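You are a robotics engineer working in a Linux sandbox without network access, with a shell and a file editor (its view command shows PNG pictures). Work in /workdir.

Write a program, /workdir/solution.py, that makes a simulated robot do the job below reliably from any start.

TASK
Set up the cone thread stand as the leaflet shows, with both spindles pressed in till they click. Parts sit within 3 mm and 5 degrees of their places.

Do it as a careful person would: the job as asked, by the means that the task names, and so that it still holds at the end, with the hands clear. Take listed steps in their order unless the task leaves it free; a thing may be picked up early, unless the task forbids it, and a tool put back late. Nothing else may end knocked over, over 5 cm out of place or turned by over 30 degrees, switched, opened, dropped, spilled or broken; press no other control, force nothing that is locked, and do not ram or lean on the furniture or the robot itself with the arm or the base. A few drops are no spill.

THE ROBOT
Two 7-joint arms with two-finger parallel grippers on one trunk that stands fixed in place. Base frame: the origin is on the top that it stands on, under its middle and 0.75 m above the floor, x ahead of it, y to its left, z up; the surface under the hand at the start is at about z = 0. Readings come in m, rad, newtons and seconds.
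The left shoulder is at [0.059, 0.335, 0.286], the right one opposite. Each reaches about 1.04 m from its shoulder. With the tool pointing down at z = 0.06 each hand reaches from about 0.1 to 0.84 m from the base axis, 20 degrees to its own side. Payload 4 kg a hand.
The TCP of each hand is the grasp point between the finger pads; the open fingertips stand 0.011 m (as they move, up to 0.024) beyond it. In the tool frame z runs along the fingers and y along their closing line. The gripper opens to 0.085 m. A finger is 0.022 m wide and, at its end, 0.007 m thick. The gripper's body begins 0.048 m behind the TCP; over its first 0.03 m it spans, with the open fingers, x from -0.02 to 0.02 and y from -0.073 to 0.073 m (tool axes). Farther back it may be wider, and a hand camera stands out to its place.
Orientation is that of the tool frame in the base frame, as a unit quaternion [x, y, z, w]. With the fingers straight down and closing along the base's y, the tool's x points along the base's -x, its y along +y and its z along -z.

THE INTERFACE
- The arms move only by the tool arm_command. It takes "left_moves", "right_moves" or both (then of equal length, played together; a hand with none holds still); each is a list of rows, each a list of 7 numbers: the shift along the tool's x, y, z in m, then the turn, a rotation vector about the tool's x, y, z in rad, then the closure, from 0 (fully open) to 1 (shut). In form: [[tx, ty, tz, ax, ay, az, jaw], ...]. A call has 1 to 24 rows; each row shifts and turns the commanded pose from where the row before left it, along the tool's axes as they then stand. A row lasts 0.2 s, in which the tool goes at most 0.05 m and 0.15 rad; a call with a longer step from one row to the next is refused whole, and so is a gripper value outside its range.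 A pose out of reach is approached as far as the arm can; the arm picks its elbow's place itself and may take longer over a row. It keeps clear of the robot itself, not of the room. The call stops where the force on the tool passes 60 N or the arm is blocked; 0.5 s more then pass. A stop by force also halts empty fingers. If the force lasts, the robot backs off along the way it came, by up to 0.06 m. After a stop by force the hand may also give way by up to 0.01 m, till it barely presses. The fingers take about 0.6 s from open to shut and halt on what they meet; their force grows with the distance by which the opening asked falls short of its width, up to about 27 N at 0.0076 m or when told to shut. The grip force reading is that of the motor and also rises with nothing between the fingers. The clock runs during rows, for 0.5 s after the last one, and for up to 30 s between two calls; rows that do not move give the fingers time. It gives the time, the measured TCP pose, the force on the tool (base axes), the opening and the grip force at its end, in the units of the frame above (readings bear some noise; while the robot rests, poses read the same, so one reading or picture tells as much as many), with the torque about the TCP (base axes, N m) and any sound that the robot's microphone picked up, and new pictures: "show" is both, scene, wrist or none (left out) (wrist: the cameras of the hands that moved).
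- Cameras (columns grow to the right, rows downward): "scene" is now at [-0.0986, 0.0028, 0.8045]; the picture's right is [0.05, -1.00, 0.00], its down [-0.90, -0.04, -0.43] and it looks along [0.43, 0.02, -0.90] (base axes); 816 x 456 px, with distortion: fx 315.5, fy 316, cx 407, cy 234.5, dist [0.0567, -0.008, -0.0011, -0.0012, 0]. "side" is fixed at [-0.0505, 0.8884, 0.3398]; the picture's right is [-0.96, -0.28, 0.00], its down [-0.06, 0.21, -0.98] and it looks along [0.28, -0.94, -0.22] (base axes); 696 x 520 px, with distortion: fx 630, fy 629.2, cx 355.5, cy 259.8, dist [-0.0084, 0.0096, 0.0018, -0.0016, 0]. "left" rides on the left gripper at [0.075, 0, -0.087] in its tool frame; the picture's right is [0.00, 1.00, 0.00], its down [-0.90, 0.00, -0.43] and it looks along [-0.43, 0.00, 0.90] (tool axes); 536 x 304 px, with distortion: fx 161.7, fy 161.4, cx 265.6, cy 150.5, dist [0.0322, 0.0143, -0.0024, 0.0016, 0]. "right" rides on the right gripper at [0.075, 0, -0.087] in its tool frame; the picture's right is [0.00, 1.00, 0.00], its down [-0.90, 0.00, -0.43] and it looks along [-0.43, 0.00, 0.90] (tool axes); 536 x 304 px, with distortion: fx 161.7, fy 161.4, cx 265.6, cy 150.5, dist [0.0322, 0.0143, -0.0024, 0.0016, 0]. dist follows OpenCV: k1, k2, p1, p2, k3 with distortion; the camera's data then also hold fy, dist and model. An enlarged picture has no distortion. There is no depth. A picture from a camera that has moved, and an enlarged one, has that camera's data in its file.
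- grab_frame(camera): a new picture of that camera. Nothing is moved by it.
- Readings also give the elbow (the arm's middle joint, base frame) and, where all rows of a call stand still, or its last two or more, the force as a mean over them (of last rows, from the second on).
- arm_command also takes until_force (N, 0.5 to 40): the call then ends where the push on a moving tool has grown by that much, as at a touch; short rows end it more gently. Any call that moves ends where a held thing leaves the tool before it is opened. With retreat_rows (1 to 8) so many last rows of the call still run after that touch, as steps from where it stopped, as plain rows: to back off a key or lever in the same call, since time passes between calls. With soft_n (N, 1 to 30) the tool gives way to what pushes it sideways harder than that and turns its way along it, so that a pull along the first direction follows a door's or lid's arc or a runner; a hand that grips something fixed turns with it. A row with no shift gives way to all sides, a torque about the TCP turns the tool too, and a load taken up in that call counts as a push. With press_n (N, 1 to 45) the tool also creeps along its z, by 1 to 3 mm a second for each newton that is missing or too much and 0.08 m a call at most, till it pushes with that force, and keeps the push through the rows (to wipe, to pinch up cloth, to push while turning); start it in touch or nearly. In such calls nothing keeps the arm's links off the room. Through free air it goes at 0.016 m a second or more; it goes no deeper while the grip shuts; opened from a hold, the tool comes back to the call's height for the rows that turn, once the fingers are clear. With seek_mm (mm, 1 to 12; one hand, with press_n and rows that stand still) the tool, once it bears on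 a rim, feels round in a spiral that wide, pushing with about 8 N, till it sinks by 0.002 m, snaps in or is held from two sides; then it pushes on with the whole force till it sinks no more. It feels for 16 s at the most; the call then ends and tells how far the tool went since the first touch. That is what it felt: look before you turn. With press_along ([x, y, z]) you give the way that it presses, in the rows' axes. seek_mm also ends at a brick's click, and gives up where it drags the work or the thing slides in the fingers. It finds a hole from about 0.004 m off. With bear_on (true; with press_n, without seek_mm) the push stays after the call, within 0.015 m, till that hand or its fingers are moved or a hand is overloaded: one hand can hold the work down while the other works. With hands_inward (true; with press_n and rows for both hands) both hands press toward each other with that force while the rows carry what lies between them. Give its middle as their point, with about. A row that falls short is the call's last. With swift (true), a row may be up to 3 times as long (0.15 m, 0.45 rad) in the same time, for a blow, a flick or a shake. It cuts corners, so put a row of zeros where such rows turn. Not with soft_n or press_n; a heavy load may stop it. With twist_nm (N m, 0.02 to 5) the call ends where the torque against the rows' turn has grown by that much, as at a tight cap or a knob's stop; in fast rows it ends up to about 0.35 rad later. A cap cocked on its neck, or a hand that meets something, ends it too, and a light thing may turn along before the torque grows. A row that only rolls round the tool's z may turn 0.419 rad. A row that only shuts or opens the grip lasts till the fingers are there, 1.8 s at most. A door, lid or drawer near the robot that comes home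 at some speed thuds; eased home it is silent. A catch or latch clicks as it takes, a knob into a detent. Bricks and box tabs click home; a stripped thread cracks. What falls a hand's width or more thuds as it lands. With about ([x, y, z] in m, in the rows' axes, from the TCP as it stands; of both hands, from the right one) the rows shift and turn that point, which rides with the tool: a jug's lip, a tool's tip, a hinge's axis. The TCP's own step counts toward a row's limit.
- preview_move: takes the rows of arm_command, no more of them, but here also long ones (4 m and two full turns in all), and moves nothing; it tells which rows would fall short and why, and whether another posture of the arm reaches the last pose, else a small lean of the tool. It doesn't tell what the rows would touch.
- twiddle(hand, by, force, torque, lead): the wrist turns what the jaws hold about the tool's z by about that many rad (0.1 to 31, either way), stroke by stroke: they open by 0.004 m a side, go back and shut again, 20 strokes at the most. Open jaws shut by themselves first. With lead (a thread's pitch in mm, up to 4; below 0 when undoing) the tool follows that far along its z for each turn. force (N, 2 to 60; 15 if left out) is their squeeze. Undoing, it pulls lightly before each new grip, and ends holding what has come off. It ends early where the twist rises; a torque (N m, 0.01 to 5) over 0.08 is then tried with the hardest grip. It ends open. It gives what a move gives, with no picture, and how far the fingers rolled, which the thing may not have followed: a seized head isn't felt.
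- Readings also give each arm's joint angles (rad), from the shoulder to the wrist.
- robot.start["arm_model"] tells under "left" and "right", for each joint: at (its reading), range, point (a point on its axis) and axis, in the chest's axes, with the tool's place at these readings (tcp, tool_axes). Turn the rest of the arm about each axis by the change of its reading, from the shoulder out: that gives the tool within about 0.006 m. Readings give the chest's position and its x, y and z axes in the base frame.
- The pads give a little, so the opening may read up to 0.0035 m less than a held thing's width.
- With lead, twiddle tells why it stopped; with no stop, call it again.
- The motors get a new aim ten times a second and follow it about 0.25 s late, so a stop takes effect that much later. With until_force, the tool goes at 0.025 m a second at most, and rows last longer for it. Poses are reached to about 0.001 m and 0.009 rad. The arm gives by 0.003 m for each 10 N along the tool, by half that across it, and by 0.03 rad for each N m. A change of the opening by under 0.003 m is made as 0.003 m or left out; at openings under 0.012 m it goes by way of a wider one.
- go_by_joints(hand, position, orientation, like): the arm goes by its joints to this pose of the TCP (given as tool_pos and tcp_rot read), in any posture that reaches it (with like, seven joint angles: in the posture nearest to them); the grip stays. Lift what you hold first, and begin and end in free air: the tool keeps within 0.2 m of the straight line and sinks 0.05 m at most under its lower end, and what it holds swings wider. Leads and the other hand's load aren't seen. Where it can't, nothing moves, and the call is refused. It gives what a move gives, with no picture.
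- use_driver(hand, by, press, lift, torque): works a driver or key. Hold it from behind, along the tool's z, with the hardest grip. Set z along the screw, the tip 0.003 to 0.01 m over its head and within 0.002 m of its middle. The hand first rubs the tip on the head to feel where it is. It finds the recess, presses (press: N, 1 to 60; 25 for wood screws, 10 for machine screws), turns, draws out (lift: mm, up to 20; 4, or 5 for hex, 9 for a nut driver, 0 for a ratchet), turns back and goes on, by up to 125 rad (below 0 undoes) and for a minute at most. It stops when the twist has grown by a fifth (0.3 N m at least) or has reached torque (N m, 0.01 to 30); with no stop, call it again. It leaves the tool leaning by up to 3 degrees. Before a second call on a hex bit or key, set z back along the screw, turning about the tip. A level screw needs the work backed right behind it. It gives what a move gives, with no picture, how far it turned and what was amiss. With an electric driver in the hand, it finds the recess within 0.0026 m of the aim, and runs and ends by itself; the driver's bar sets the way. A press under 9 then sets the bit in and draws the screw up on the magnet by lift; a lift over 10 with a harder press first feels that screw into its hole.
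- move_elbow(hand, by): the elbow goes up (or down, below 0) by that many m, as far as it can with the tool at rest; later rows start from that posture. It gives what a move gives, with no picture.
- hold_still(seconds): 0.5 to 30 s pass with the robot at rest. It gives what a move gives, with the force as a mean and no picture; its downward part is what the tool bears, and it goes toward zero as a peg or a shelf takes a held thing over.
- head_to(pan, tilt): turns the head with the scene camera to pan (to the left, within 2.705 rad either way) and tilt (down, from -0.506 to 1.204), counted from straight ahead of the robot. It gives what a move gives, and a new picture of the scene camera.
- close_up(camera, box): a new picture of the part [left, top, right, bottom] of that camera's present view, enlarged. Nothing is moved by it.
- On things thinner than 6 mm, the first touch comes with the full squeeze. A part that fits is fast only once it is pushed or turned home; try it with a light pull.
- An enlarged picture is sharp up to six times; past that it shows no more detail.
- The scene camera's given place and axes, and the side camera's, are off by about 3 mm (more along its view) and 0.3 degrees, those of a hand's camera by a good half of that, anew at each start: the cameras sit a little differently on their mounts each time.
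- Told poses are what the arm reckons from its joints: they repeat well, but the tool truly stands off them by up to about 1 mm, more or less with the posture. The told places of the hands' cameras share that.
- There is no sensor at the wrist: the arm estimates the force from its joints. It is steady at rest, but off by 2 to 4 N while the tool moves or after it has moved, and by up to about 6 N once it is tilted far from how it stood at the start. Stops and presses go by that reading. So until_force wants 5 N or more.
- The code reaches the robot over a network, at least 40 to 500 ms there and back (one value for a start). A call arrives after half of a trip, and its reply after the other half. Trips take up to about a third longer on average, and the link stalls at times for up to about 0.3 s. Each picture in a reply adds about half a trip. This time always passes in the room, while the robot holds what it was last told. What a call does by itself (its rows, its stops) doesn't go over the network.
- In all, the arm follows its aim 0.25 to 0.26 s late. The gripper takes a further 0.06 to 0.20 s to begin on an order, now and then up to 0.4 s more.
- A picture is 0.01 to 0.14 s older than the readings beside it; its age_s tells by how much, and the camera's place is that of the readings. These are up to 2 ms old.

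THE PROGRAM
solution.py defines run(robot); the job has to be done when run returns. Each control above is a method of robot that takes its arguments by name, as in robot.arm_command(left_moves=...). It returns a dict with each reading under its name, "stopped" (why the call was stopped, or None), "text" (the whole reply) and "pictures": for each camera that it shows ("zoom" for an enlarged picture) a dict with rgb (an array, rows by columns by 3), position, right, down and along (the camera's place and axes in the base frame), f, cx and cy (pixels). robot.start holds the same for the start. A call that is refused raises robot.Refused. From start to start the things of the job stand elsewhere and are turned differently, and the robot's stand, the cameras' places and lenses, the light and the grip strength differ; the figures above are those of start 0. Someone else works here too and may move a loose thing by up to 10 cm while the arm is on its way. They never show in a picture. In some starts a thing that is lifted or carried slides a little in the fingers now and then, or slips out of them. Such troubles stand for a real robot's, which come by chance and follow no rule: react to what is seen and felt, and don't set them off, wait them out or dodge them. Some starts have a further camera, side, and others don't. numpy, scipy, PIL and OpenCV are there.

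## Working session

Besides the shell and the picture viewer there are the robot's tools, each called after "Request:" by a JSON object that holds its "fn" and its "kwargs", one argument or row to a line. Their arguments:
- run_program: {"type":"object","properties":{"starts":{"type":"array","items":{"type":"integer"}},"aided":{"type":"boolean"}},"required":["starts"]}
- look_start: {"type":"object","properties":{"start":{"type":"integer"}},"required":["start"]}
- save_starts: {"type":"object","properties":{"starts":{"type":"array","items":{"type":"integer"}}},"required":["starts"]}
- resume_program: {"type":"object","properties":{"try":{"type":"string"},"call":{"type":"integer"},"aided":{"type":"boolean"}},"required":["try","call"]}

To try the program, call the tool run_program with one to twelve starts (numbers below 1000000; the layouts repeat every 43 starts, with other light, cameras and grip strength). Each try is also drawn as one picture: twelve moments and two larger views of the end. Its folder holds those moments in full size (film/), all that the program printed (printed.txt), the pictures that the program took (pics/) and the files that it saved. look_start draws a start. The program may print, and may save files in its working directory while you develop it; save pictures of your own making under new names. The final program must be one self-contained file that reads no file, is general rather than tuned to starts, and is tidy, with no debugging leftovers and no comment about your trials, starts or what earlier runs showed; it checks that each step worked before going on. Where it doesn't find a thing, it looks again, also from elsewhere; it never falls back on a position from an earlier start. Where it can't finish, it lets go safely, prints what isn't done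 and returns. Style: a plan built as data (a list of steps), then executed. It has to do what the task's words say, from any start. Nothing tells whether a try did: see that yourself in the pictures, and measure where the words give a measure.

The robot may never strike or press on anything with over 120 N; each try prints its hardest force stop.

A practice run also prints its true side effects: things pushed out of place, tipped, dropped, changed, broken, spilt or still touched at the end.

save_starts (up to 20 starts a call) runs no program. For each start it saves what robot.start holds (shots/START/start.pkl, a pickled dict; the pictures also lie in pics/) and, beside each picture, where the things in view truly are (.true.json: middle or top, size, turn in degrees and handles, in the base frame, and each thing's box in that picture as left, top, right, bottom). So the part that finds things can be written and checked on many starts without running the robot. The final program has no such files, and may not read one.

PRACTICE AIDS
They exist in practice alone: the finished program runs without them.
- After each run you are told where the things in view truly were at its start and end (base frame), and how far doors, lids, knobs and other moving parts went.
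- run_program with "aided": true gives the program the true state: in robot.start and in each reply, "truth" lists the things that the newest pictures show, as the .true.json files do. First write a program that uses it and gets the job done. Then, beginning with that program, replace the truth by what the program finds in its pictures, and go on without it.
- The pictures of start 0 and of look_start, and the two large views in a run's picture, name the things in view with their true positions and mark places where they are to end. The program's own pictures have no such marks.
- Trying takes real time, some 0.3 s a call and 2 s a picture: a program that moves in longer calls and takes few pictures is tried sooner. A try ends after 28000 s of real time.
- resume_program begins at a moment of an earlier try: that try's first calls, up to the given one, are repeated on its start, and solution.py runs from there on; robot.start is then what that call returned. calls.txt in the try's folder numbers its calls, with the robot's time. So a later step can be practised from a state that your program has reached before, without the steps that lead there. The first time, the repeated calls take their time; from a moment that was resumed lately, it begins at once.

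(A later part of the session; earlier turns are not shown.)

```bash
cd /workdir && cat src/c_vision.py
```

```text
# ---------------------------------------------------------------- pictures

GLIMPSE = 0.15              # the least share of an outline that tells anything


class View:
    """An enlarged picture, the camera's pose, and what stands between the camera and the table."""

    def __init__(self, camera, picture, pose, doubt):
        self.camera = camera
        self.rgb = picture["rgb"].astype(np.float32)
        self.focal = picture["f"]
        self.centre = np.array([picture["cx"], picture["cy"]])
        self.size = np.array(self.rgb.shape[1::-1])
        self.pose = pose
        self.doubt = doubt
        self.screen = np.full(self.rgb.shape[:2], np.inf, np.float32)

    def project(self, points):
        local = (points - self.pose[:3, 3]) @ self.pose[:3, :3]
        depth = np.maximum(local[..., 2], MM)
        return self.focal * local[..., :2] / depth[..., None] + self.centre, depth

    def screened(self, things):
        """The depth, pixel by pixel, behind which the robot or these things hide everything."""
        screen = self.screen.copy()
        solids = [self.project(carry(thing.pose, hull)) for thing in things for hull in thing.shape.hulls]
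        for pixels, depth in sorted(solids, key=lambda solid: -solid[1].min()):
            ahead = depth > 0.01
            if ahead.sum() > 3:
                hull = cv2.convexHull(np.clip(pixels[ahead], -20000, 20000).astype(np.int32))
                cv2.fillConvexPoly(screen, hull, float(depth[ahead].min()))
        return np.minimum(cv2.erode(screen, np.ones((5, 5))), self.screen)

    def shows(self, points, screen):
        """Which of the points are in the picture and not hidden."""
        pixels, depth = self.project(points)
        inside = ((pixels > 3) & (pixels < self.size - 4)).all(-1)
        column, row = np.moveaxis(np.clip(pixels, 0, self.size - 1).astype(int), -1, 0)
        return inside & (depth < screen[row, column])

    def toned(self, tone):
        """How much more of a tone each pixel has than the picture on the whole."""
        picture = np.log(cv2.GaussianBlur(self.rgb, (0, 0), 1) + 25) @ tone
        return picture - np.median(picture[np.isinf(self.screen)][::7])


def sample(image, pixels):
    """An image's values at a grid (rows, columns, 2) of pixel positions."""
    return cv2.remap(image, pixels.astype(np.float32), None, cv2.INTER_LINEAR, borderMode=cv2.BORDER_REPLICATE)


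@dataclass
class Outline:
    """The edges of a shape that a camera would see, as weighted samples, and their share of the whole."""
    points: np.ndarray
    across: np.ndarray
    weight: np.ndarray
    rim: np.ndarray
    shown: float

    @classmethod
    def of(cls, shape, pose, view, screen=None, most=260):
        eye = carry(inverse(pose), view.pose[:3, 3])
        rays = unit(eye - shape.edges[:, 0])
        facing = np.einsum("nfk,nk->nf", shape.edges[:, 2:], rays) > 0
        rim = facing[:, 0] != facing[:, 1]
        pick = np.flatnonzero(rim | (shape.sharp & facing[:, 0]))
        steps = np.geomspace(1.5 * MM, 0.12, 16)[:, None, None]
        pick = pick[shape.distance(shape.edges[pick, 0] + steps * rays[pick]).min(0) > -0.25 * MM]
        points = carry(pose, shape.edges[pick, 0])
        directions = shape.edges[pick, 1:] @ pose[:3, :3].T
        pixels = view.project(points)[0]
        along = view.project(points + MM * directions[:, 0])[0] - pixels
        outward = view.project(points + MM * (directions[:, 1] + directions[:, 2]))[0] - pixels
        across = unit(along)[:, ::-1] * [1, -1]
        across *= np.where((across * outward).sum(1) < 0, -1, 1)[:, None]
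        lengths = np.linalg.norm(along, axis=1) * shape.length[pick] / MM
        run = np.cumsum(lengths if screen is None else lengths * view.shows(points, screen))
        total = run[-1] if len(run) else 0.0
        marks = (np.arange(most if total else 0) + 0.5) * total / most
        kept, repeats = np.unique(np.searchsorted(run, marks), return_counts=True)
        return cls(points[kept], across[kept], repeats * total / most, (rim & shape.toned)[pick[kept]],
                   total / max(lengths.sum(), 1))


def edges_near(view, outline, reach):
    """Offsets (pixels) and strengths (0 to 1) of the clearest edges across each sample of an outline."""
    offsets = np.arange(-reach - 8, reach + 9.0)
    line = view.project(outline.points)[0][:, None] + offsets[:, None] * outline.across[:, None]
    along = (outline.across[:, ::-1] * [1, -1])[:, None]
    strips = np.stack([sample(view.rgb, line + step * along) for step in (-3, -1.5, 0, 1.5, 3)])
    colour = strips.mean(0)
    slope = gaussian_filter1d(colour, 1.0, axis=1, order=1) - gaussian_filter1d(colour, 3.0, axis=1, order=1)
    crossing = gaussian_filter1d(strips[3:].mean(0) - strips[:2].mean(0), 1.0, axis=1) / 4.5
    level = gaussian_filter1d(colour.mean(2), 2.0, axis=1) + 60
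    slope, crossing = (np.linalg.norm(each, axis=2) / level for each in (slope, crossing))
    noise = max(np.percentile(slope, 35), 0.0012)
    before, here, after = slope[:, 7:-9], slope[:, 8:-8], slope[:, 9:-7]
    strength = np.clip(np.log(np.maximum(here, 1e-6) / (2 * noise)) / np.log(10), 0, 1)
    strength *= ((here > before) & (here >= after)) / (1 + (0.7 * crossing[:, 8:-8] / (here + 1e-6)) ** 4)
    strength *= here > 0.4 * maximum_filter1d(slope, 9, axis=1)[:, 8:-8]
    place = offsets[8:-8] + np.clip((after - before) / np.maximum(4 * here - 2 * before - 2 * after, 1e-9), -0.5, 0.5)
    best = np.argsort(-strength, axis=1)[:, :min(6, 2 + reach // 5)]
    return np.take_along_axis(place, best, 1), np.take_along_axis(strength, best, 1)


def stands_out(view, outline, tone, drift):
    """For each sample of an outline, from 0 to 1: does the inner side have more of the tone than the outer?"""
    if tone is None:
        return 1
    sides = view.project(outline.points)[0][:, None] + (drift[:, None] + [-3, 3])[..., None] * outline.across[:, None]
    inner, outer = (np.log(sample(view.rgb, sides) + 25) @ tone).T
    return np.where(outline.rim, np.clip(0.3 + (inner - outer) / 0.08, 0, 1), 1)


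@dataclass
class Play:
    """How far a pose may be off: shifts (mm) and turns (degrees) along and about the axes of a pivot."""
    shift: tuple
    turn: tuple
    pivot: np.ndarray

    @property
    def scale(self):
        return np.concatenate([MM * np.array(self.shift), DEG * np.array(self.turn)])

    def moved(self, pose, amounts):
        return self.pivot @ frame(*(amounts * self.scale).reshape(2, 3)) @ inverse(self.pivot) @ pose


@dataclass
class Match:
    """A fitted pose and its spread. For each view: the share of the outline that it shows, how much of that lies
    on edges, and how much on edges with the thing's own tone inside."""
    pose: np.ndarray
    spread: np.ndarray
    shown: np.ndarray
    agreed: np.ndarray
    toned: np.ndarray

    @property
    def quality(self):
        return float(self.agreed @ self.shown / max(self.shown.sum(), GLIMPSE))

    @property
    def likeness(self):
        return float(self.toned @ self.shown / max(self.shown.sum(), 0.4))


def climb(slopes, places, strengths, starts, widths):
    """From each start, the nearest amounts at which the outline lies on edges; the best of them and its spread."""
    amounts, count = starts, starts.shape[1]
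    products = (slopes[:, :, None] * slopes[:, None]).reshape(len(slopes), -1)
    for width in widths:
        pull = strengths * np.exp(-0.5 * (((amounts @ slopes.T)[..., None] - places) / width) ** 2)
        nearest = pull.argmax(2)
        pull = np.take_along_axis(pull, nearest[..., None], 2)[..., 0]
        score = pull.sum(1) - 0.25 * (amounts ** 2).sum(1)
        normal = (pull @ products).reshape(-1, count, count) / width + np.eye(count)
        aim = (pull * places[np.arange(len(places)), nearest]) @ slopes / width
        amounts = np.linalg.solve(normal, aim[..., None])[..., 0]
    return amounts[score.argmax()], np.linalg.inv(normal[score.argmax()])


def fit(shape, pose, views, play, others=()):
    """Move a shape, within its play, till its outline lies on the edges in the views."""
    screens = [view.screened(others) for view in views]
    amounts, spread = np.zeros(6 + 2 * len(views)), np.eye(6)
    shown, agreed, toned = np.zeros((3, len(views)))
    for stage in range(4):
        now = play.moved(pose, amounts[:6])
        nudged = [play.moved(pose, amounts[:6] + 0.01 * step) @ inverse(now) for step in np.eye(6)]
        rows, widest = [], 1
        for index, (view, screen) in enumerate(zip(views, screens)):
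            outline = Outline.of(shape, now, view, screen)
            shown[index], agreed[index], toned[index] = outline.shown, 0, 0
            if len(outline.points) < 8:
                continue
            pixels, depth = view.project(outline.points)
            slopes = np.zeros((len(pixels), len(amounts)))
            for k, nudge in enumerate(nudged):
                slopes[:, k] = ((view.project(carry(nudge, outline.points))[0] - pixels) * outline.across).sum(1) / 0.01
            slopes[:, 6 + 2 * index:8 + 2 * index] = outline.across * view.doubt * view.focal / depth[:, None]
            drift = slopes[:, 6:] @ amounts[6:]
            reach = np.clip(2.5 * np.linalg.norm(slopes, axis=1).max(), 5, 70) if stage == 0 else 7 - stage
            widest = max(widest, reach)
            places, strengths = edges_near(view, outline, int(reach + np.abs(drift).max()))
            hits = (np.minimum(2 * strengths, 1) * np.exp(-0.5 * ((places - drift[:, None]) / 1.2) ** 2)).max(1)
            agreed[index] = np.average(hits, weights=outline.weight)
            toned[index] = np.average(hits * stands_out(view, outline, shape.tone, drift), weights=outline.weight)
            strengths *= outline.weight[:, None] * min(1 / 8, 90 / outline.weight.sum())
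            padding = ((0, 0), (0, 6 - places.shape[1]))
            rows.append((slopes, np.pad(places + (slopes[:, :6] @ amounts[:6])[:, None], padding),
                         np.pad(strengths, padding)))
        if not rows or stage == 3:
            break
        starts, widths = amounts[None], [2, 1.5, 1.2, 1, 1]
        if stage == 0:
            starts = np.random.default_rng(0).normal(size=(120, len(amounts))) * np.linspace(0, 1.4, 120)[:, None]
            widths = np.geomspace(max(widest / 8, 2), 1.5, 9)
        amounts, spread = climb(*(np.concatenate(column) for column in zip(*rows)), starts, widths)
    return Match(play.moved(pose, amounts[:6]), np.sqrt(np.diag(spread)[:6]) * play.scale, shown, agreed, toned)


def edge_maps(view, tone, reach):
    """For 16 directions, where an edge lies within reach: any edge, then edges at which the tone falls off."""
    picture = np.log(cv2.GaussianBlur(view.rgb, (0, 0), 1) + 25)
    slopes = np.stack([cv2.Sobel(picture, -1, dx, 1 - dx) / 8 for dx in (1, 0)])
    strongest = np.abs(slopes).sum(0).argmax(2)[None, ..., None]
    plain = np.take_along_axis(slopes, strongest, 3)[..., 0]
    disc = cv2.getStructuringElement(cv2.MORPH_ELLIPSE, (2 * reach + 1,) * 2)
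    maps = []
    for slope, signed in [(plain, False), (plain, False) if tone is None else (-slopes @ tone, True)]:
        size = np.hypot(*slope) + 1e-6
        strength = np.clip(np.log(size / 0.005) / np.log(8), 0, 1) * (size > 0.7 * cv2.dilate(size, np.ones((5, 5))))
        for angle in circle(16):
            along = (slope[0] * np.float32(np.cos(angle)) + slope[1] * np.float32(np.sin(angle))) / size
            near = cv2.dilate(strength * np.clip(6 * (along if signed else np.abs(along)) - 4.8, 0, 1), disc)
            maps.append(near - cv2.blur(near, (12 * reach + 9,) * 2))
    return np.array(maps, np.float32)


def search(kind, view, region, others, most=4):
    """The likeliest resting poses of a kind of thing within a region (least and greatest x, y) of the table."""
    step, screen, tone = MM * kind.step, view.screened(others), kind.shape.tone
    spots = np.mgrid[region[0][0]:region[1][0]:step, region[0][1]:region[1][1]:step, 0:1].reshape(3, -1).T
    middles = spots + carry(kind.rests[0], MM * kind.centre * UP)
    pixels, depth = view.project(middles)
    keep = ((pixels >= 0) & (pixels < view.size - 1)).all(1)
    if not keep.any():
        return []
    scale = view.focal / np.median(depth[keep])
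    column, row = pixels[keep].astype(int).T
    likely = np.isinf(screen) if tone is None else np.isinf(screen) & (view.toned(tone) > 0.08)
    likely = cv2.morphologyEx(likely.astype(np.uint8), cv2.MORPH_OPEN, np.ones((5, 5)))
    spots = spots[keep][cv2.dilate(likely, np.ones((2 * int(0.012 * scale) + 1,) * 2))[row, column] > 0]
    maps = edge_maps(view, tone, max(1, round(0.6 * step * scale))) * np.isinf(screen)
    cells = np.unique(np.floor(spots / 0.2), axis=0, return_inverse=True)[1]
    scores, poses = [], []
    for cell in (spots[cells == index] for index in np.unique(cells)):
        for rest in kind.rests:
            outline = Outline.of(kind.shape, shifted(rest, cell.mean(0)), view, most=70)
            layer = np.round(np.arctan2(*outline.across.T[::-1]) * 8 / np.pi).astype(int) % 16 + 16 * outline.rim
            pixels = view.project(outline.points + (cell - cell.mean(0))[:, None])[0]
            column, row = np.moveaxis(np.clip(pixels + 0.5, 0, view.size - 1).astype(int), -1, 0)
            score = maps[layer, row, column] @ outline.weight / outline.weight.sum()
            for index in np.argsort(-score)[:30]:
                scores.append(score[index])
                poses.append(shifted(rest, cell[index]))
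    found, ends = [], np.array([0 * UP, 2 * MM * kind.centre * UP, MM * kind.centre * UP + [0.05, 0, 0]])
    for index in np.argsort(scores)[::-1][:600]:
        marks = carry(poses[index], ends[:2] if kind.round else ends)
        if len(found) < most and all(np.abs(marks - other).max() > 0.02 for _, other, _ in found):
            found.append((poses[index], marks, scores[index]))
    return [(pose, score) for pose, _, score in found]
```

```bash
cd /workdir && cat src/i_job.py
```

```text
# ---------------------------------------------------------------- the job

@dataclass
class Step:
    """One step of the leaflet: a part, and its seat in mm along the base (label in front) and over the table."""
    text: str
    kind: Kind
    along: float
    height: float

    @property
    def seat(self):
        return frame(MM * np.array([self.along, 0, self.height]))


PLAN = [
    Step("press the left spindle into the base", SPINDLE, -HOLE, 7.5),
    Step("press the right spindle into the base", SPINDLE, HOLE, 7.5),
    Step("slide a holder onto the left spindle", HOLDER, -HOLE, 20.5),
    Step("slide a holder onto the right spindle", HOLDER, HOLE, 20.5),
    Step("set the red cone on the left holder", RED_CONE, -HOLE, 24.5),
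    Step("set the blue cone on the right holder", BLUE_CONE, HOLE, 24.5),
    Step("stand the mast in its socket, eyes over the cones", MAST, 0, 8),
]
TRIES = 10
ASIDES = 0.8 * MM * np.array([(0, 0, 0), (0, 0, 0), (1, 0, 0), (0, 1, 0), (-1, 0, 0), (0, -1, 0)])


class Job:
    """Carries out the steps of the plan."""

    def __init__(self, robot):
        self.rig = Rig(robot)
        self.bench = Bench(self.rig)
        self.planner = Planner(self.rig, self.bench)

    # moving about

    def travel(self, arm, target, onward=()):
        path = self.planner.route(arm, target, onward)
        if path:
            self.rig.play(arm, path)
        return bool(path)

    def park(self, arm, index=0):
        station = self.planner.station(arm, index)
        if apart(arm.pose, station)[0] > 0.02 and not self.travel(arm, station):
            raise Trouble(f"no way for the {arm.name} hand to its station")
        if not arm.part and arm.asked < WIDE_OPEN:
            self.rig.set_fingers(arm, WIDE_OPEN)

    def park_both(self, index=0):
        for arm in sorted(self.rig.arms, key=lambda arm: arm.pose[2, 3]):
            self.park(arm, index)

    def rise(self, arm, height):
        self.rig.go(arm, shifted(arm.pose, height * UP), 0.012)

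    def back_off(self, arm):
        self.rig.go(arm, arm.pose @ STANDOFF, 0.02)

    def trim(self, arm, point, aim):
        """Make up for what the arm stays off: bring a point, given in the tool's axes, to its aim.
        Tells whether something was touched."""
        for _ in range(4):
            off = aim - carry(arm.pose, point)
            if np.linalg.norm(off * [1, 1, 0.6]) < 0.45 * MM:
                break
            if self.rig.feel(arm, shifted(arm.pose, 0.65 * off), 0.003):
                return True
        return False

    # finding things

    def survey(self):
        for arm in self.rig.arms:
            self.rig.go(arm, at_height(arm.pose, max(arm.pose[2, 3], 0.33)))
        self.park_both()
        for arm in self.rig.arms:
            self.rig.calibrate(arm)
        self.rig.turn_head(-0.15, 1.12)
        wide = self.rig.look(self.rig.scene, [[0.45, -0.5, 0], [0.45, 0.45, 0], [0.7, 0, 0.3]])
        self.bench.spot(self.bench.leaflet, [wide])
        self.find(self.bench.parts)

    def find(self, parts):
        """Look for those parts that aren't known: round where they were last, then from one station after another."""
        for part in parts:
            if part.seen and not part.known:
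                self.find_near(part, part.middle()[:3, 3] * [1, 1, 0])
        for index in range(len(STATIONS)):
            lost = [part for part in parts if not part.known]
            if lost:
                self.park_both(index)
                views = self.bench.overview()
                for part in lost:
                    self.bench.spot(part, views)

    def find_near(self, part, point):
        self.park_both()
        if self.bench.spot(part, self.bench.around(point)):
            return
        arm = max(self.rig.arms, key=lambda arm: (not arm.part, arm.side * point[1]))
        if self.travel(arm, frame((max(point[0], 0.25) + 0.05, point[1], 0.26)) @ DOWN):
            self.bench.spot(part, self.bench.around(point))

    # handling parts

    def take(self, part, grasps):
        """Pick a part up by the first grasp that can be reached; gives the arm that holds it, or None."""
        for grasp in grasps[:8]:
            arm, target = grasp.arm, grasp.aim(grasp.start)
            self.park(self.rig.other(arm))
            if abs(arm.asked - grasp.grip.opening) > 3:
                self.rig.set_fingers(arm, grasp.grip.opening)
            if self.travel(arm, target @ STANDOFF, line(target @ STANDOFF, target, 0.015)):
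                part.pose = grasp.start
                self.close_in(arm, part, grasp)
                self.grip(arm, part, grasp)
                self.rise(arm, LIFT)
                return arm
        return None

    def close_in(self, arm, part, grasp):
        """Bring the open fingers round a part in stages, looking at it before each."""
        cameras = self.bench.cameras_with(arm, part.middle()[:3, 3], 1)
        try:
            for count, slack, back in ((2, 3, 0.04), (1, 2, 0)):
                self.bench.follow(part, cameras[:count], slack)
                target = grasp.aim(part.pose)
                self.rig.go(arm, target @ frame(carry(inverse(target), arm.pose[:3, 3]) * UP))
                if self.rig.feel(arm, target @ frame(-back * UP), 0.005):
                    raise Trouble(f"the hand met something on its way to the {part.name}")
            self.bench.follow(part, cameras[:1], 2)
        except Trouble:
            self.back_off(arm)
            raise
        off = (grasp.aim(part.pose) - arm.pose)[:3, 3] * [1, 1, 0]
        if np.linalg.norm(off) > 0.7 * MM:
            self.rig.feel(arm, shifted(arm.pose, off), 0.003)
        if grasp.grip.pinch and self.rig.feel(arm, shifted(arm.pose, -0.012 * UP), 0.001):
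            self.trim(arm, 0 * UP, arm.pose[:3, 3] + 1.3 * MM * UP)

    def grip(self, arm, part, grasp):
        width = grasp.grip.width
        self.rig.set_fingers(arm, width - 14)
        if abs(arm.opening - width) > 2 + 0.15 * width:
            opening = arm.opening
            self.let_go(arm, grasp.grip.opening)
            raise Trouble(f"the fingers closed to {opening:.0f} mm on the {part.name}")
        arm.part, arm.hold, arm.gripped = part, grasp.hold(inverse(arm.pose) @ part.pose), arm.opening

    def let_go(self, arm, opening):
        arm.part = None
        self.rig.set_fingers(arm, opening)
        self.back_off(arm)

    def bring(self, arm, goals, rise):
        """Carry the held part to some way over one of the goals; gives that goal, or None."""
        self.park(self.rig.other(arm))
        for goal in self.planner.placings(arm, goals, rise)[:8]:
            tool = goal @ inverse(arm.hold)
            above = shifted(tool, rise * UP)
            if self.travel(arm, above, line(above, tool, 0.02) + line(tool, tool @ STANDOFF, 0.04)):
                return goal
        return None

    def put_down(self, arm, choices=()):
        """Set the held part down at one of some choices of places, else on any free table; tells whether it did."""
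        part = arm.part
        for places in itertools.chain(choices, (self.planner.spare_places(part, stance) for stance in part.kind.stances)):
            if self.bring(arm, places, LIFT) is not None:
                self.rig.feel(arm, shifted(arm.pose, -0.045 * UP), 0.002)
                self.let_go(arm, arm.gripped + RELEASE)
                return True
        return False

    def set_aside(self, part, goal):
        """Move a part to where it is out of the way and, if it has a goal, easy to take there."""
        for aim, stance in itertools.product([None] if goal is None else [goal, None], part.kind.stances):
            places = self.planner.spare_places(part, stance, aim)
            arm = self.take(part, self.planner.grasps(part, places))
            if arm:
                return self.put_down(arm, [places])
        return False

    def fetch(self, parts, goal):
        """Take whichever of the parts is easiest to bring to a goal, having made room for that if need be."""
        blocker = self.planner.on_seat(parts[0], goal)
        goals, rise = parts[0].kind.turned(goal), parts[0].kind.rise(goal)
        if blocker is None or blocker in parts:
            choices = [(part, self.planner.grasps(part, goals, rise)) for part in ([blocker] if blocker else parts)]
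            for part, grasps in sorted(choices, key=lambda choice: choice[1][0].cost if choice[1] else np.inf):
                arm = self.take(part, grasps)
                if arm:
                    return arm
            part, grasps = choices[0]
            helpful = (other for other in self.planner.loose(part) if self.planner.grasps(part, goals, rise, other))
            blocker = part if grasps else next(helpful, part)
        if self.set_aside(blocker, goal if blocker in parts else None):
            raise Trouble(f"the {blocker.name} had to be moved first")
        blocker.known = any(arm.part is blocker for arm in self.rig.arms)
        raise Trouble(f"no way to move the {blocker.name}")

    # putting parts onto the stand

    def insert(self, arm, seat):
        """Put the held part onto its seat; where it lands on the rim, measure anew and aim a little aside."""
        part, base = arm.part, self.bench.base
        mouth = MM * part.kind.mouth
        goal = self.bring(arm, part.kind.turned(base.pose @ seat), part.kind.rise(seat))
        if goal is None:
            self.put_down(arm)
            raise Trouble(f"no way to carry the {part.name} to its place")
        seat = inverse(base.pose) @ goal
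        self.bench.follow(base, self.bench.cameras_with(arm, base.pose[:3, 3], 1), 3)
        goal = base.pose @ seat
        if self.rig.feel(arm, at_height(goal, mouth + 0.014) @ inverse(arm.hold), 0.005):
            self.rise(arm, 0.01)
        for aside in ASIDES:
            self.align(arm, shifted(at_height(goal, mouth + 0.003), aside))
            if self.lower(arm, mouth, goal[2, 3]):
                return self.let_go(arm, arm.gripped + RELEASE)
        raise Trouble(f"the {part.name} did not go in")

    def align(self, arm, hover):
        """Bring the held part to a pose just over its seat, measuring it against the base."""
        part = arm.part
        for _ in range(4):
            match = self.bench.gauge(part, arm, Play((2, 0.8, 2.5), (1, 3, 1), arm.pose))
            if match.quality > FAINT:
                arm.hold, part.pose = inverse(arm.pose) @ match.pose, match.pose
            if part.kind.round:
                hover = hover @ spun(yaw_of(inverse(hover) @ part.pose))
            distance, angle = apart(hover, part.pose)
            print("  align", part.name, np.round(1000 * (hover - part.pose)[:3, 3], 2), np.round(angle / DEG, 2), np.round(match.agreed, 2), np.round(match.spread[:3] * 1000, 2))  # DEV
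            astray = distance > 1.5 * MM or angle > 0.7 * DEG
            if astray and self.rig.feel(arm, hover @ inverse(arm.hold), 0.004) or self.trim(arm, arm.hold[:3, 3], hover[:3, 3]):
                self.rise(arm, 0.004)
                hover = at_height(hover, part.pose[2, 3])
                print("  touched while aligning")  # DEV
            elif distance < 2 * MM and angle < 1.5 * DEG:
                break

    def lower(self, arm, mouth, height):
        """Feed the held part in at the mouth of its seat and down to where it sits; tells whether it went in."""
        part, inside = arm.part, mouth - 0.008

        def down_to(level, stride, force=TOUCH):
            touched = self.rig.feel(arm, shifted(arm.pose, (level - part.pose[2, 3]) * UP), stride, force)
            print("  down", touched, np.round(1000 * (part.pose[:3, 3] - start), 1), round(1000 * (part.pose[2, 3] - height), 1), self.rig.clicked)  # DEV
            return touched

        start = part.pose[:3, 3].copy()  # DEV
        if down_to(inside, 0.0015) and not self.rig.clicked:
            if part.kind.round:
                self.rig.seek(arm)
                print("  sought", np.round(1000 * (part.pose[:3, 3] - start), 1))  # DEV
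            if part.pose[2, 3] > mouth - 0.005:
                self.rise(arm, 0.006)
                return False
        if part.pose[2, 3] > height + 0.008:
            down_to(height + 0.005, 0.005, TOUCH + 3)
        down_to(height - 0.006, 0.0015)
        if part.kind.clicks and not self.rig.clicked:
            down_to(height - 0.006, 0.0015, 25)
        if part.pose[2, 3] < inside or self.rig.clicked:
            return True
        self.rise(arm, 0.016)
        return False

    def press(self, part, goal):
        """Press a spindle home with shut fingertips."""
        tools = part.kind.turned(goal) @ Grip(2 * part.kind.centre, 0, 0, ()).pose(0)
        choices = [(cost, arm, tool) for arm in self.rig.arms
                   for cost, tool in zip(self.planner.rate(arm, tools, 0, self.bench.known(part), LIFT), tools) if cost < np.inf]
        for _, arm, tool in sorted(choices, key=lambda choice: choice[0] + apart(choice[1].pose, choice[2])[0])[:12]:
            self.park(self.rig.other(arm))
            self.rig.set_fingers(arm, 0)
            above = shifted(tool, 0.03 * UP)
            if self.travel(arm, above, line(above, shifted(tool, 0.002 * UP), 0.01)):
                self.bench.follow(self.bench.base, self.bench.cameras_with(arm, goal[:3, 3], 1), 2)
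                self.rig.feel(arm, shifted(tool, 0.006 * UP), 0.005)
                self.rig.feel(arm, shifted(tool, -0.02 * UP), 0.002, 40)
                print("  fingertips", self.rig.clicked)  # DEV
                self.back_off(arm)
                return arm
        raise Trouble(f"no way to press on the {part.name}")

    def measure(self, part, arm, seat):
        """Look where a part that should be on its seat is."""
        part.pose = self.bench.base.pose @ seat
        match = self.bench.gauge(part, arm, Play((1, 1, 3), (1, 1, 1), part.pose))
        print("  seated", np.round(1000 * (inverse(part.pose) @ match.pose)[:3, 3], 2), round(lean_of(match.pose) / DEG, 1), np.round(match.agreed, 2))  # DEV
        part.pose, part.known = match.pose, match.quality > FAINT

    def sits(self, part, seat):
        """Whether a part is within 3 mm and 5 degrees of a seat; one that clicks may still stand on its catch."""
        off = inverse(self.bench.base.pose @ seat) @ part.pose
        askew = 0 if part.kind.round else abs(np.sin(yaw_of(off)))
        return (part.known and np.linalg.norm(off[:2, 3]) < 3 * MM and max(lean_of(off), askew) < 5 * DEG
                and abs(off[2, 3]) < (10 if part.kind.clicks else 3) * MM)

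    # the steps

    def attempt(self, step):
        base = self.bench.base
        parts = [part for part in self.bench.parts if part.kind is step.kind and part.seat is None]
        for part in parts:
            part.homes = [home for home in part.homes if home[0] is not base] + [(base, step.seat)] * part.seen
        self.find([base, *parts])
        if not base.known or not any(part.known for part in parts):
            raise Trouble(f"can't find the {parts[0].name if base.known else base.name}")
        arm = next((arm for arm in self.rig.arms if arm.part), None)
        if arm and arm.part not in parts and not self.put_down(arm):
            raise Trouble(f"no place to put down the {arm.part.name}")
        part = next((part for part in parts if self.sits(part, step.seat)), None)
        if part is None or arm and arm.part:
            arm = arm if arm and arm.part else self.fetch([part for part in parts if part.known], base.pose @ step.seat)
            part = arm.part
            self.insert(arm, step.seat)
            self.measure(part, arm, step.seat)
        if part.kind.clicks and not self.rig.clicked and self.sits(part, step.seat):
            self.press(part, base.pose @ step.seat)
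        if not (self.rig.clicked if part.kind.clicks else self.sits(part, step.seat)):
            raise Trouble(f"the {part.name} is not home")
        part.seat, part.known = step.seat, True
        self.bench.put(base, base.pose)

    def do(self, step):
        """Try a step till it has worked; tells whether it did."""
        self.rig.clicked = False
        for _ in range(TRIES):
            try:
                self.attempt(step)
                return True
            except Trouble as trouble:
                print(f"{step.text}: {trouble}")
        return False

    def withdraw(self):
        """Put down whatever is held and take the hands clear."""
        for arm in self.rig.arms:
            try:
                if arm.part and not self.put_down(arm):
                    self.rig.feel(arm, at_height(arm.pose, 0), 0.004)
                    self.let_go(arm, arm.gripped + RELEASE)
                self.park(arm)
            except Trouble as trouble:
                print(trouble)


def run(robot):
    job = Job(robot)
    steps = list(PLAN)
    try:
        job.survey()
        while steps and job.do(steps[0]):
            print("done:", steps.pop(0).text)
    except Trouble as trouble:
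        print(trouble)
    job.withdraw()
    for step in steps:
        print("not done:", step.text)
```

```bash
cd /workdir && cat src/e_kit.py; cat tools/dev.py; cat tools/tail_dev.py; cat /tmp/exp.py
```

```text
# ---------------------------------------------------------------- the kit and the robot's own body

HOLE = 58
ACROSS = (0, np.pi / 2, 0)
DOWN = frame(turn=(np.pi, 0, 0))


def resting(lean, height, headings, centre):
    """Poses in which a thing's axis leans by so many degrees, with its point `centre` mm up the axis at this height."""
    rest = frame(MM * height * UP, (0, lean * DEG, 0)) @ frame(-MM * centre * UP)
    return [spun(heading) @ rest for heading in headings]


@dataclass(eq=False)
class Kind:
    """A sort of thing: how it looks, how it may rest, how it is taken and how it goes onto the stand."""
    shape: Shape
    rests: list
    centre: float = 0       # mm up its axis to its middle
    step: float = 4         # mm between the spots at which it is searched for
    spins: tuple = (0,)     # the turns about its axis that leave it the same
    grips: tuple = ()
    mouth: float = 0        # mm over the table at which its foot meets what guides it to its seat
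    stances: tuple = ()     # how it may be put down on the table, the best way first
    reversible: bool = False
    clicks: bool = False

    @property
    def round(self):
        return len(self.spins) > 2

    def rise(self, seat):
        """From how far over its seat it is lowered."""
        return MM * self.mouth + 0.035 - seat[2, 3]

    def turned(self, pose):
        """A pose, and all those about its axis that come to the same."""
        return pose @ np.array([spun(angle) for angle in self.spins])


@dataclass(frozen=True)
class Grip:
    """A way to hold a thing; lengths in mm, angles in degrees."""
    height: float           # up the thing's axis to the point between the pads
    bite: float             # from that point to the fingertips
    width: float
    tilts: tuple            # of the tool from the axis, about the closing line; over 0 toward the camera
    spin: float = 0
    cost: float = 0
    pinch: bool = False     # a thin thing that lies flat is held by the pads' lowest corners; the bite is theirs

    @property
    def opening(self):
        return min(self.width + (16 if self.pinch else 30), WIDE_OPEN)

    @property
    def poise(self):
        """How far over its place the hand stops; a pinch feels its way down from there."""
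        return 4 * MM * self.pinch * UP

    def pose(self, tilt):
        """The tool's pose in the thing's axes."""
        aside, bite = 0, self.bite
        if self.pinch:
            aside, bite = np.sign(tilt) * (11 - bite * np.cos(tilt * DEG)), bite * abs(np.sin(tilt * DEG))
        return (frame(MM * self.height * UP, self.spin * DEG * UP) @ DOWN @ frame(turn=(0, -tilt * DEG, 0))
                @ frame(MM * np.array([aside, 0, bite - fingertip(self.width)])))


def fingertip(opening):
    """How far the fingertips stand beyond the TCP at this opening; in mm."""
    return np.sqrt(57.2 ** 2 - (opening / 2 - 4.9) ** 2) - 33


def both(*tilts):
    return tuple(sign * tilt for tilt in tilts for sign in (1, -1))


def base_kind():
    shape = Shape(tone=(-1, 1, 0)).body([(8.4, 0.6), (8.4, 20)], half=(89.6, 41.6))
    shape.block((-13, 13), (-13, 13), (20, 34), toned=False).mark((0, 0, 34), half=(5.4, 5.4))
    shape.mark((HOLE, 0, 20), 4.2).mark((-HOLE, 0, 20), 4.2).mark((0, -40, 20.5), half=(30, 6.2))
    return Kind(shape, resting(0, 0, circle(60), 0), step=6)


def board_kind(half_width, *rack):
    shape = Shape(tone=(-0.6, 0, 0.2)).block((-half_width, half_width), (-95, 95), (0, 8)).block(*rack, toned=False)
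    return Kind(shape, resting(0, 0, circle(60), 0), step=7)


def leaflet_kind():
    shape = Shape(tone=(0.1, 0.2, 0.3)).body([(0, -4), (0, 0)], half=(210, 151), at=(0, -19, 133), turn=(1.04, 0, 0))
    return Kind(shape, resting(0, 0, np.arange(-130, -49, 2.5) * DEG, 0), centre=133, step=10)


def spindle_kind():
    shape = Shape().body([(3, 0), (4, 1), (4, 84), (3, 85)], sharp=())
    grips = (Grip(76, 12, 8, (0, *both(15, 30))), Grip(72, 10, 8, both(45, 60), cost=1),
             Grip(68, 3, 8, both(50, 60, 70, 80, 90), cost=3, pinch=True))
    return Kind(shape, resting(90, 8, circle(48)[:24], 42.5), 42.5, 3, circle(24), grips, mouth=20,
                stances=resting(90, 4, [0], 42.5), reversible=True, clicks=True)


def holder_kind():
    shape = Shape(tone=(0.1, 0.2, 0.3))
    shape.body([(22, 0), (22, 3.2), (17.5, 3.2), (14.6, 33.8), (12, 37)], sharp=(0, 2))
    shape.mark((0, 0, 37), 4.4).mark((0, 0, 0), 4.4, facing=-1)
    rests = (resting(0, 22, [0], 18) + resting(17, 23, circle(8), 18) + resting(103, 20, circle(16), 18)
             + resting(180, 22, [0], 18))
    grips = (Grip(22, 13, 33, (0, *both(15, 30))), Grip(22, 8, 33, both(45, 60, 75, 90, 120, 135), cost=1))
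    return Kind(shape, rests, 18, 3, circle(24), grips, mouth=92, stances=[frame(), *resting(103, 18, [0], 18)])


def cone_kind(tone):
    shape = Shape(tone).body([(22.2, 0), (21.3, 8)], sharp=(0,), toned=False)
    shape.body([(24, 8), (27, 11.5), (20.5, 71), (17.8, 75)], sharp=(0,))
    shape.body([(12.7, 75), (11.6, 85)], toned=False).mark((0, 0, 85), 9).mark((0, 0, 0), 20, facing=-1)
    rests = resting(0, 46, [0], 42) + resting(96, 25, circle(24), 42) + resting(70, 36, circle(24), 42)
    grips = (Grip(58, 16, 46, (0, *both(15, 30))), Grip(48, 12, 47, both(35, 45, 55, 65, 80, 95), cost=0.3),
             Grip(38, 12, 49, both(110, 125, 140), cost=1))
    return Kind(shape, rests, 42, 4, circle(24), grips, mouth=92, stances=[frame(), *resting(96, 23, [0], 42)])


def mast_kind():
    shape = Shape().block((-4.9, 4.9), (-4.9, 4.9), (0, 225))
    shape.body([(2.5, -50), (2.5, 50)], at=(0, 0, 218.5), turn=ACROSS, sharp=())
    for x in (-HOLE, HOLE):
        shape.body([(8, 216), (8, 221)], at=(x, 0, 0), sharp=()).mark((x, 0, 221), 3.8)
    rests = [rest @ spun(np.pi / 2) for rest in resting(90, 9, circle(96), 130)]
    grips = (Grip(208, 16, 10, (15, 25)), Grip(208, 16, 10, (0, 35, -20), cost=1),
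             Grip(150, 14, 10, both(45, 60, 75), 90, cost=2),
             Grip(145, 5, 10, both(45, 55, 65, 75, 90), 90, cost=4, pinch=True))
    return Kind(shape, rests, 130, 4, (0, np.pi), grips, mouth=34, stances=rests[:1])


BASE, LEAFLET = base_kind(), leaflet_kind()
SPINDLE_BOARD = board_kind(80, (-65, 15), (41, 69), (8, 24))
MAST_BOARD = board_kind(90, (-20, 20), (42, 78), (8, 34))
SPINDLE, HOLDER, MAST = spindle_kind(), holder_kind(), mast_kind()
RED_CONE, BLUE_CONE = cone_kind((0.8, -0.8, 0)), cone_kind((0, -0.4, 0.4))


@functools.cache
def fingers(opening):
    """The moving parts of a gripper at this opening (mm), in the tool's axes."""
    shape, tip, inner = Shape(), fingertip(opening), opening / 2
    for side in (-1, 1):
        shape.block((-11, 11), sorted(side * np.array([inner, inner + 7])), (tip - 37.5, tip))
        shape.block((-11, 11), sorted(side * np.array([inner + 6, inner + 15])), (tip - 46, tip - 13))
        shape.block((-19, 19), sorted(side * np.array([inner + 3, inner + 31])), (tip - 66, tip - 38))
    knuckles = 62 + 0.13 * opening
    return shape.block((-20, 20), (-knuckles, knuckles), (-95, -48))


def pads_shape():
    shape = Shape()
    for y in (-45.9, 45.9):
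        shape.body([(4.6, -3.3), (4.6, 3.3)], half=(6.4, 18.4), at=(0, y, -12.5), turn=(np.pi / 2, 0, 0), sharp=())
    return shape


def wrist_shape():
    shape = Shape().body([(42, -310), (42, -85)]).block((40, 106), (-22, 22), (-121, -79))
    return shape.block((-62, -20), (-22, 22), (-124, -81)).block((30, 85), (-53, 53), (-172, -138))


@functools.cache
def rod_shape(length, radius):
    return Shape().body([(0.6 * radius, -radius), (radius, -0.4 * radius), (radius, length + 0.4 * radius),
                         (0.6 * radius, length + radius)])


def rod(start, end, radius):
    """A round link between two points."""
    turn = Rotation.align_vectors([end - start], [UP])[0].as_rotvec()
    return Thing(rod_shape(round(np.linalg.norm(end - start) / MM, -1), radius), frame(start, turn))


OPEN_PADS, WRIST = pads_shape(), wrist_shape()
HEAD_FOOT = Thing(Shape().body([(52, 0), (52, 45)]).block((-100, 85), (-28, 28), (45, 105)), frame())
import glob,pickle,sys,time,os
for _f in sorted(glob.glob('/workdir/src/*.py')): exec(compile(open(_f).read(),_f,'exec'))
from PIL import Image
np.set_printoptions(precision=3,suppress=True,linewidth=170)
def campose(p):
    T=np.eye(4);T[:3,:3]=Rotation.from_matrix(np.array([p['right'],p['down'],p['along']]).T).as_matrix();T[:3,3]=p['position'];return T
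def mkview(p,doubt=0.0): return View(p['cam'],p,campose(p),doubt)
def dataset(): return {int(f.split('start')[1].split('/')[0]):pickle.load(open(f,'rb')) for f in sorted(glob.glob('/workdir/runs/009_*/log.pkl')+glob.glob('/workdir/runs/010_*/log.pkl')) if 'start16' not in f}
def truth(d,name): return [t for t in d['start']['truth'] if t['name']==name]
def tpose(t,z=0): return frame([t['centre'][0],t['centre'][1],z],UP*t['yaw']*DEG)
def overlay(view,items,k=2,crop=None,mask=False):
    im=view.rgb.astype(np.uint8).copy()
    if mask: im[np.isfinite(view.screen)]//=2
    im=cv2.resize(im,None,fx=k,fy=k,interpolation=cv2.INTER_CUBIC);allp=[]
    for shape,pose,col in items:
        o=Outline.of(shape,pose,view);px=view.project(o.points)[0];allp.append(px)
        for u in px:
            if np.abs(u).max()<5000: cv2.circle(im,tuple(int(round(c*16)) for c in (u+0.5)*k-0.5),12,col,-1,cv2.LINE_AA,4)
    if crop is not None and allp:
        px=np.concatenate(allp)*k;lo=np.maximum(px.min(0)-crop,0).astype(int);hi=(px.max(0)+crop).astype(int)
        c=im[lo[1]:max(hi[1],0),lo[0]:max(hi[0],0)]
        if c.size: im=c
    return im
def sheet(ims,path,W=1600):
    x=y=h=0;pos=[]
    for im in ims:
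        if x+im.shape[1]>W and x>0: x=0;y+=h;h=0
        pos.append((x,y));x+=im.shape[1]+2;h=max(h,im.shape[0]+2)
    m=Image.new('RGB',(W,y+h))
    for im,p in zip(ims,pos): m.paste(Image.fromarray(im),p)
    m.save(path)
class Log:
    def __init__(s,run):
        s.dir=sorted(glob.glob(f'/workdir/runs/{run}*'))[-1] if '_' in str(run) else sorted(glob.glob(f'/workdir/runs/*_start{run}'))[-1]
        s.L=pickle.load(open(s.dir+'/log.pkl','rb'));s.fits=s.L['fits']
    def view(s,i,pose=None,doubt=None):
        e=s.L['views'][i];p=dict(e['pic']);p['rgb']=cv2.imdecode(p['rgb'],1)
        v=View(e['cam'],p,e['pose'] if pose is None else pose,e['doubt'] if doubt is None else doubt)
        sc=cv2.imdecode(e['screen'],-1).astype(np.float32)/1e4;v.screen=np.where(sc>6.4,np.inf,sc).astype(np.float32);return v
    def shape(s,n): return OPEN_PADS if n=='PADS' else globals()[n].shape
    def case(s,i):
        f=s.fits[i];return s.shape(f['shape']),f['pose'],[s.view(*v) for v in f['views']],Play(*f['play']),[Thing(s.shape(n),p) for n,p in f['others']]
    def draw(s,i,k=1,refit=False,crop=None):
        sh,p,vs,pl,ot=s.case(i);out=fit(sh,p,vs,pl,ot) if refit else None
        if refit: print(i,out.quality,out.agreed,out.shown,(out.pose-p)[:3,3]*1000)
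        ims=[]
        for v in vs:
            v.screen=v.screened(ot);ims.append(overlay(v,[(sh,out.pose if refit else s.fits[i]['out'][0],(255,0,255))],k,crop,mask=True))
        return ims


# ======================= development tail (never in the final file)
import pickle, time, traceback
_LOG = dict(views=[], fits=[])
_NAMES = {id(v.shape): k for k, v in list(globals().items()) if isinstance(v, Kind)}
_NAMES[id(OPEN_PADS)] = "PADS"
_T0 = time.process_time()
_out = open("trace.txt", "w")
def trace(*a): print(*a, file=_out, flush=True)
_print = print
def print(*a, **k):
    _print(*a, **({"file": _out, "flush": True} | k))
    if not k and not str(a[0]).startswith("  "): _print(*a)
_call = Rig.call
def _call2(self, control, **kw):
    self.n = getattr(self, "n", 0) + 1
    r = _call(self, control, **kw)
    if control == "close_up":
        self.lastpic = r["pictures"]["zoom"]
    else:
        extra = [l[:260] for l in r["text"].split("\n") if l and not l.startswith(("left_", "right_", "chest", "head pan", "t:", "left joints", "right joints", "truth", "stopped"))]
        h = "left" if "left_moves" in kw else "right"
        rows = kw.get(h + "_moves", [])
        if control == "arm_command":
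            trace("#%d t=%.0f cpu=%.0f" % (self.n, r["t"], time.process_time() - _T0), h, len(rows), {k: v for k, v in kw.items() if "moves" not in k}, r[h + "_tool_pos"], "F", r[h + "_wrist_force"], "w", r[h + "_grip_width"], "q", np.round(r[h + "_joint angles"], 1).tolist(), (r["stopped"] or "")[:90], [e for e in extra if "stopped in" not in e] or "")
        else:
            trace("#%d" % self.n, control, extra)
    return r
Rig.call = _call2
_look = Rig.look
def _look2(self, camera, points, margin=0.0):
    v = _look(self, camera, points, margin)
    if v is not None:
        v.index = len(_LOG["views"])
        p = dict(self.lastpic); p["rgb"] = cv2.imencode(".png", p["rgb"])[1]
        _LOG["views"].append(dict(pic=p, cam=camera.name, pose=v.pose, doubt=v.doubt, call=self.n, screen=cv2.imencode(".png", (np.clip(v.screen, 0, 6.5) * 1e4).astype(np.uint16))[1],
                                  arms={a.name: (a.pose, a.joints, a.opening) for a in self.arms}))
    return v
Rig.look = _look2
_fit = fit
def fit(shape, pose, views, play, others=()):
    m = _fit(shape, pose, views, play, others)
    who = sys._getframe(1).f_code.co_name
    if who == "inspect": who = sys._getframe(2).f_code.co_name
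    _LOG["fits"].append(dict(shape=_NAMES[id(shape)], pose=pose, views=[(v.index, v.pose, v.doubt) for v in views], play=(play.shift, play.turn, play.pivot), who=who,
                             others=[(_NAMES[id(o.shape)], o.pose) for o in others], out=(m.pose, m.shown, m.agreed, m.spread, m.quality)))
    if who not in ("guesses", "<genexpr>"):
        trace("   fit%d" % (len(_LOG["fits"]) - 1), who, _NAMES[id(shape)], [v.camera.name[0] + str(v.index) for v in views], "q%.2f/%.2f" % (m.quality, m.likeness), np.round(m.agreed, 2), np.round(m.shown, 2), "at", np.round(m.pose[:3, 3] * 1000, 1), "moved", np.round((m.pose - pose)[:3, 3] * 1000, 1), "lean %.1f" % (lean_of(m.pose) / DEG))
    return m
_survey = Job.survey
def _survey2(self):
    _survey(self)
    _LOG["survey"] = [(p.name, p.known, p.pose.copy()) for p in self.bench.parts]
    trace("surveyed; missing:", [p.name for p in self.bench.parts if not p.known])
    pickle.dump(_LOG["survey"], open("survey.pkl", "wb"))
Job.survey = _survey2
_grip = Job.grip
def _grip2(self, arm, part, grasp):
    trace("  grasp", arm.name, part.name, "tilt %d" % (lean_of(grasp.pose @ DOWN) / DEG), "pinch" * grasp.grip.pinch, "cost %.1f" % grasp.cost)
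    _grip(self, arm, part, grasp)
Job.grip = _grip2
import sys
np.set_printoptions(suppress=True)
_run = run
def run(robot):
    try:
        _run(robot)
    except Exception:
        traceback.print_exc(file=sys.stdout); traceback.print_exc(file=_out)
    finally:
        _LOG["truth"] = robot.start.get("truth")
        pickle.dump(_LOG, open("log.pkl", "wb")); _out.close()
_call3 = Rig.call
def _call4(self, control, **kw):
    r = _call3(self, control, **kw)
    if r.get("truth"): self.truth = r["truth"]
    return r
Rig.call = _call4
def _run(robot):
    job = Job(robot); rig, bench, pl = job.rig, job.bench, job.planner
    job.survey(); _LOG["drops"] = []
    rng = np.random.default_rng(int(abs(robot.start["left_tool_pos"][0]) * 1e4))
    for name, step in (("spindle", PLAN[0]), ("spindle", PLAN[1]), ("holder", PLAN[2]), ("mast", PLAN[6])):
        try:
            parts = [p for p in bench.parts if p.name == name and p.known and not getattr(p, "gone", 0)]
            goal = bench.base.pose @ step.seat
            arm = job.fetch(parts, goal); part = arm.part; part.gone = 1
            job.park(rig.other(arm))
            g = pl.placings(arm, part.kind.turned(goal), part.kind.rise(step.seat))[0]
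            path = pl.route(arm, shifted(g @ inverse(arm.hold), part.kind.rise(step.seat) * UP))
            k = int(len(path) * rng.uniform(0.25, 0.85)); rows = rig.rows(arm, path[:k + 2])
            for row in rows[max(k - 2, 0):]: row[6] = 1 - min(arm.gripped + 20, 85) / 85
            arm.part = None; arm.asked = min(arm.gripped + 20, 85)
            for f in range(0, len(rows), 24): rig.call("arm_command", **{arm.name + "_moves": rows[f:f + 24]})
            last = arm.pose @ arm.hold
        except Trouble as t:
            _print(name, t)
            for a in rig.arms:
                if a.part: a.part = None; rig.set_fingers(a, 85)
            continue
        part.known = False
        job.park_both()
        d = dict(name=name, last=last, known=[(p.name, p.pose.copy()) for p in bench.known()], truth={})
        d["over"] = [v.index for v in bench.overview()]
        d["truth"] = rig.call("grab_frame", camera="scene").get("truth")
        tn = {"spindle": "spindle", "holder": "cone holder", "mast": "guide mast"}[name]
        seen = [t["centre"] for dd in _LOG["drops"] for t in dd["t"]]
        d["t"] = [t for t in d["truth"] if t["name"] == tn and all(np.linalg.norm(np.array(t["centre"]) - p.middle()[:3, 3]) > .012 for p in bench.known() if p.name == name) and all(np.linalg.norm(np.array(t["centre"]) - c) > .005 for c in seen)][:1]
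        _print(name, "let go at", np.round(last[:3, 3], 2), [(t["centre"], t["tilt"]) for t in d["t"]])
        d["around"] = [v.index for v in bench.around(part.middle(last)[:3, 3] * [1, 1, 0])]
        if d["t"]:
            c = np.array(d["t"][0]["centre"]); m = 0.14 if name == "mast" else 0.06
            d["close"] = [v.index for v in (rig.look(cam, [c], m) for cam in bench.cameras_for(c, 3)) if v]
            arm = max(rig.arms, key=lambda a: a.side * c[1])
            if job.travel(arm, frame((max(c[0], 0.25) + 0.05, c[1], 0.26)) @ DOWN):
                d["close"] += [v.index for v in [rig.look(rig.cameras[arm], [c], m)] if v]
        _LOG["drops"].append(d)
```

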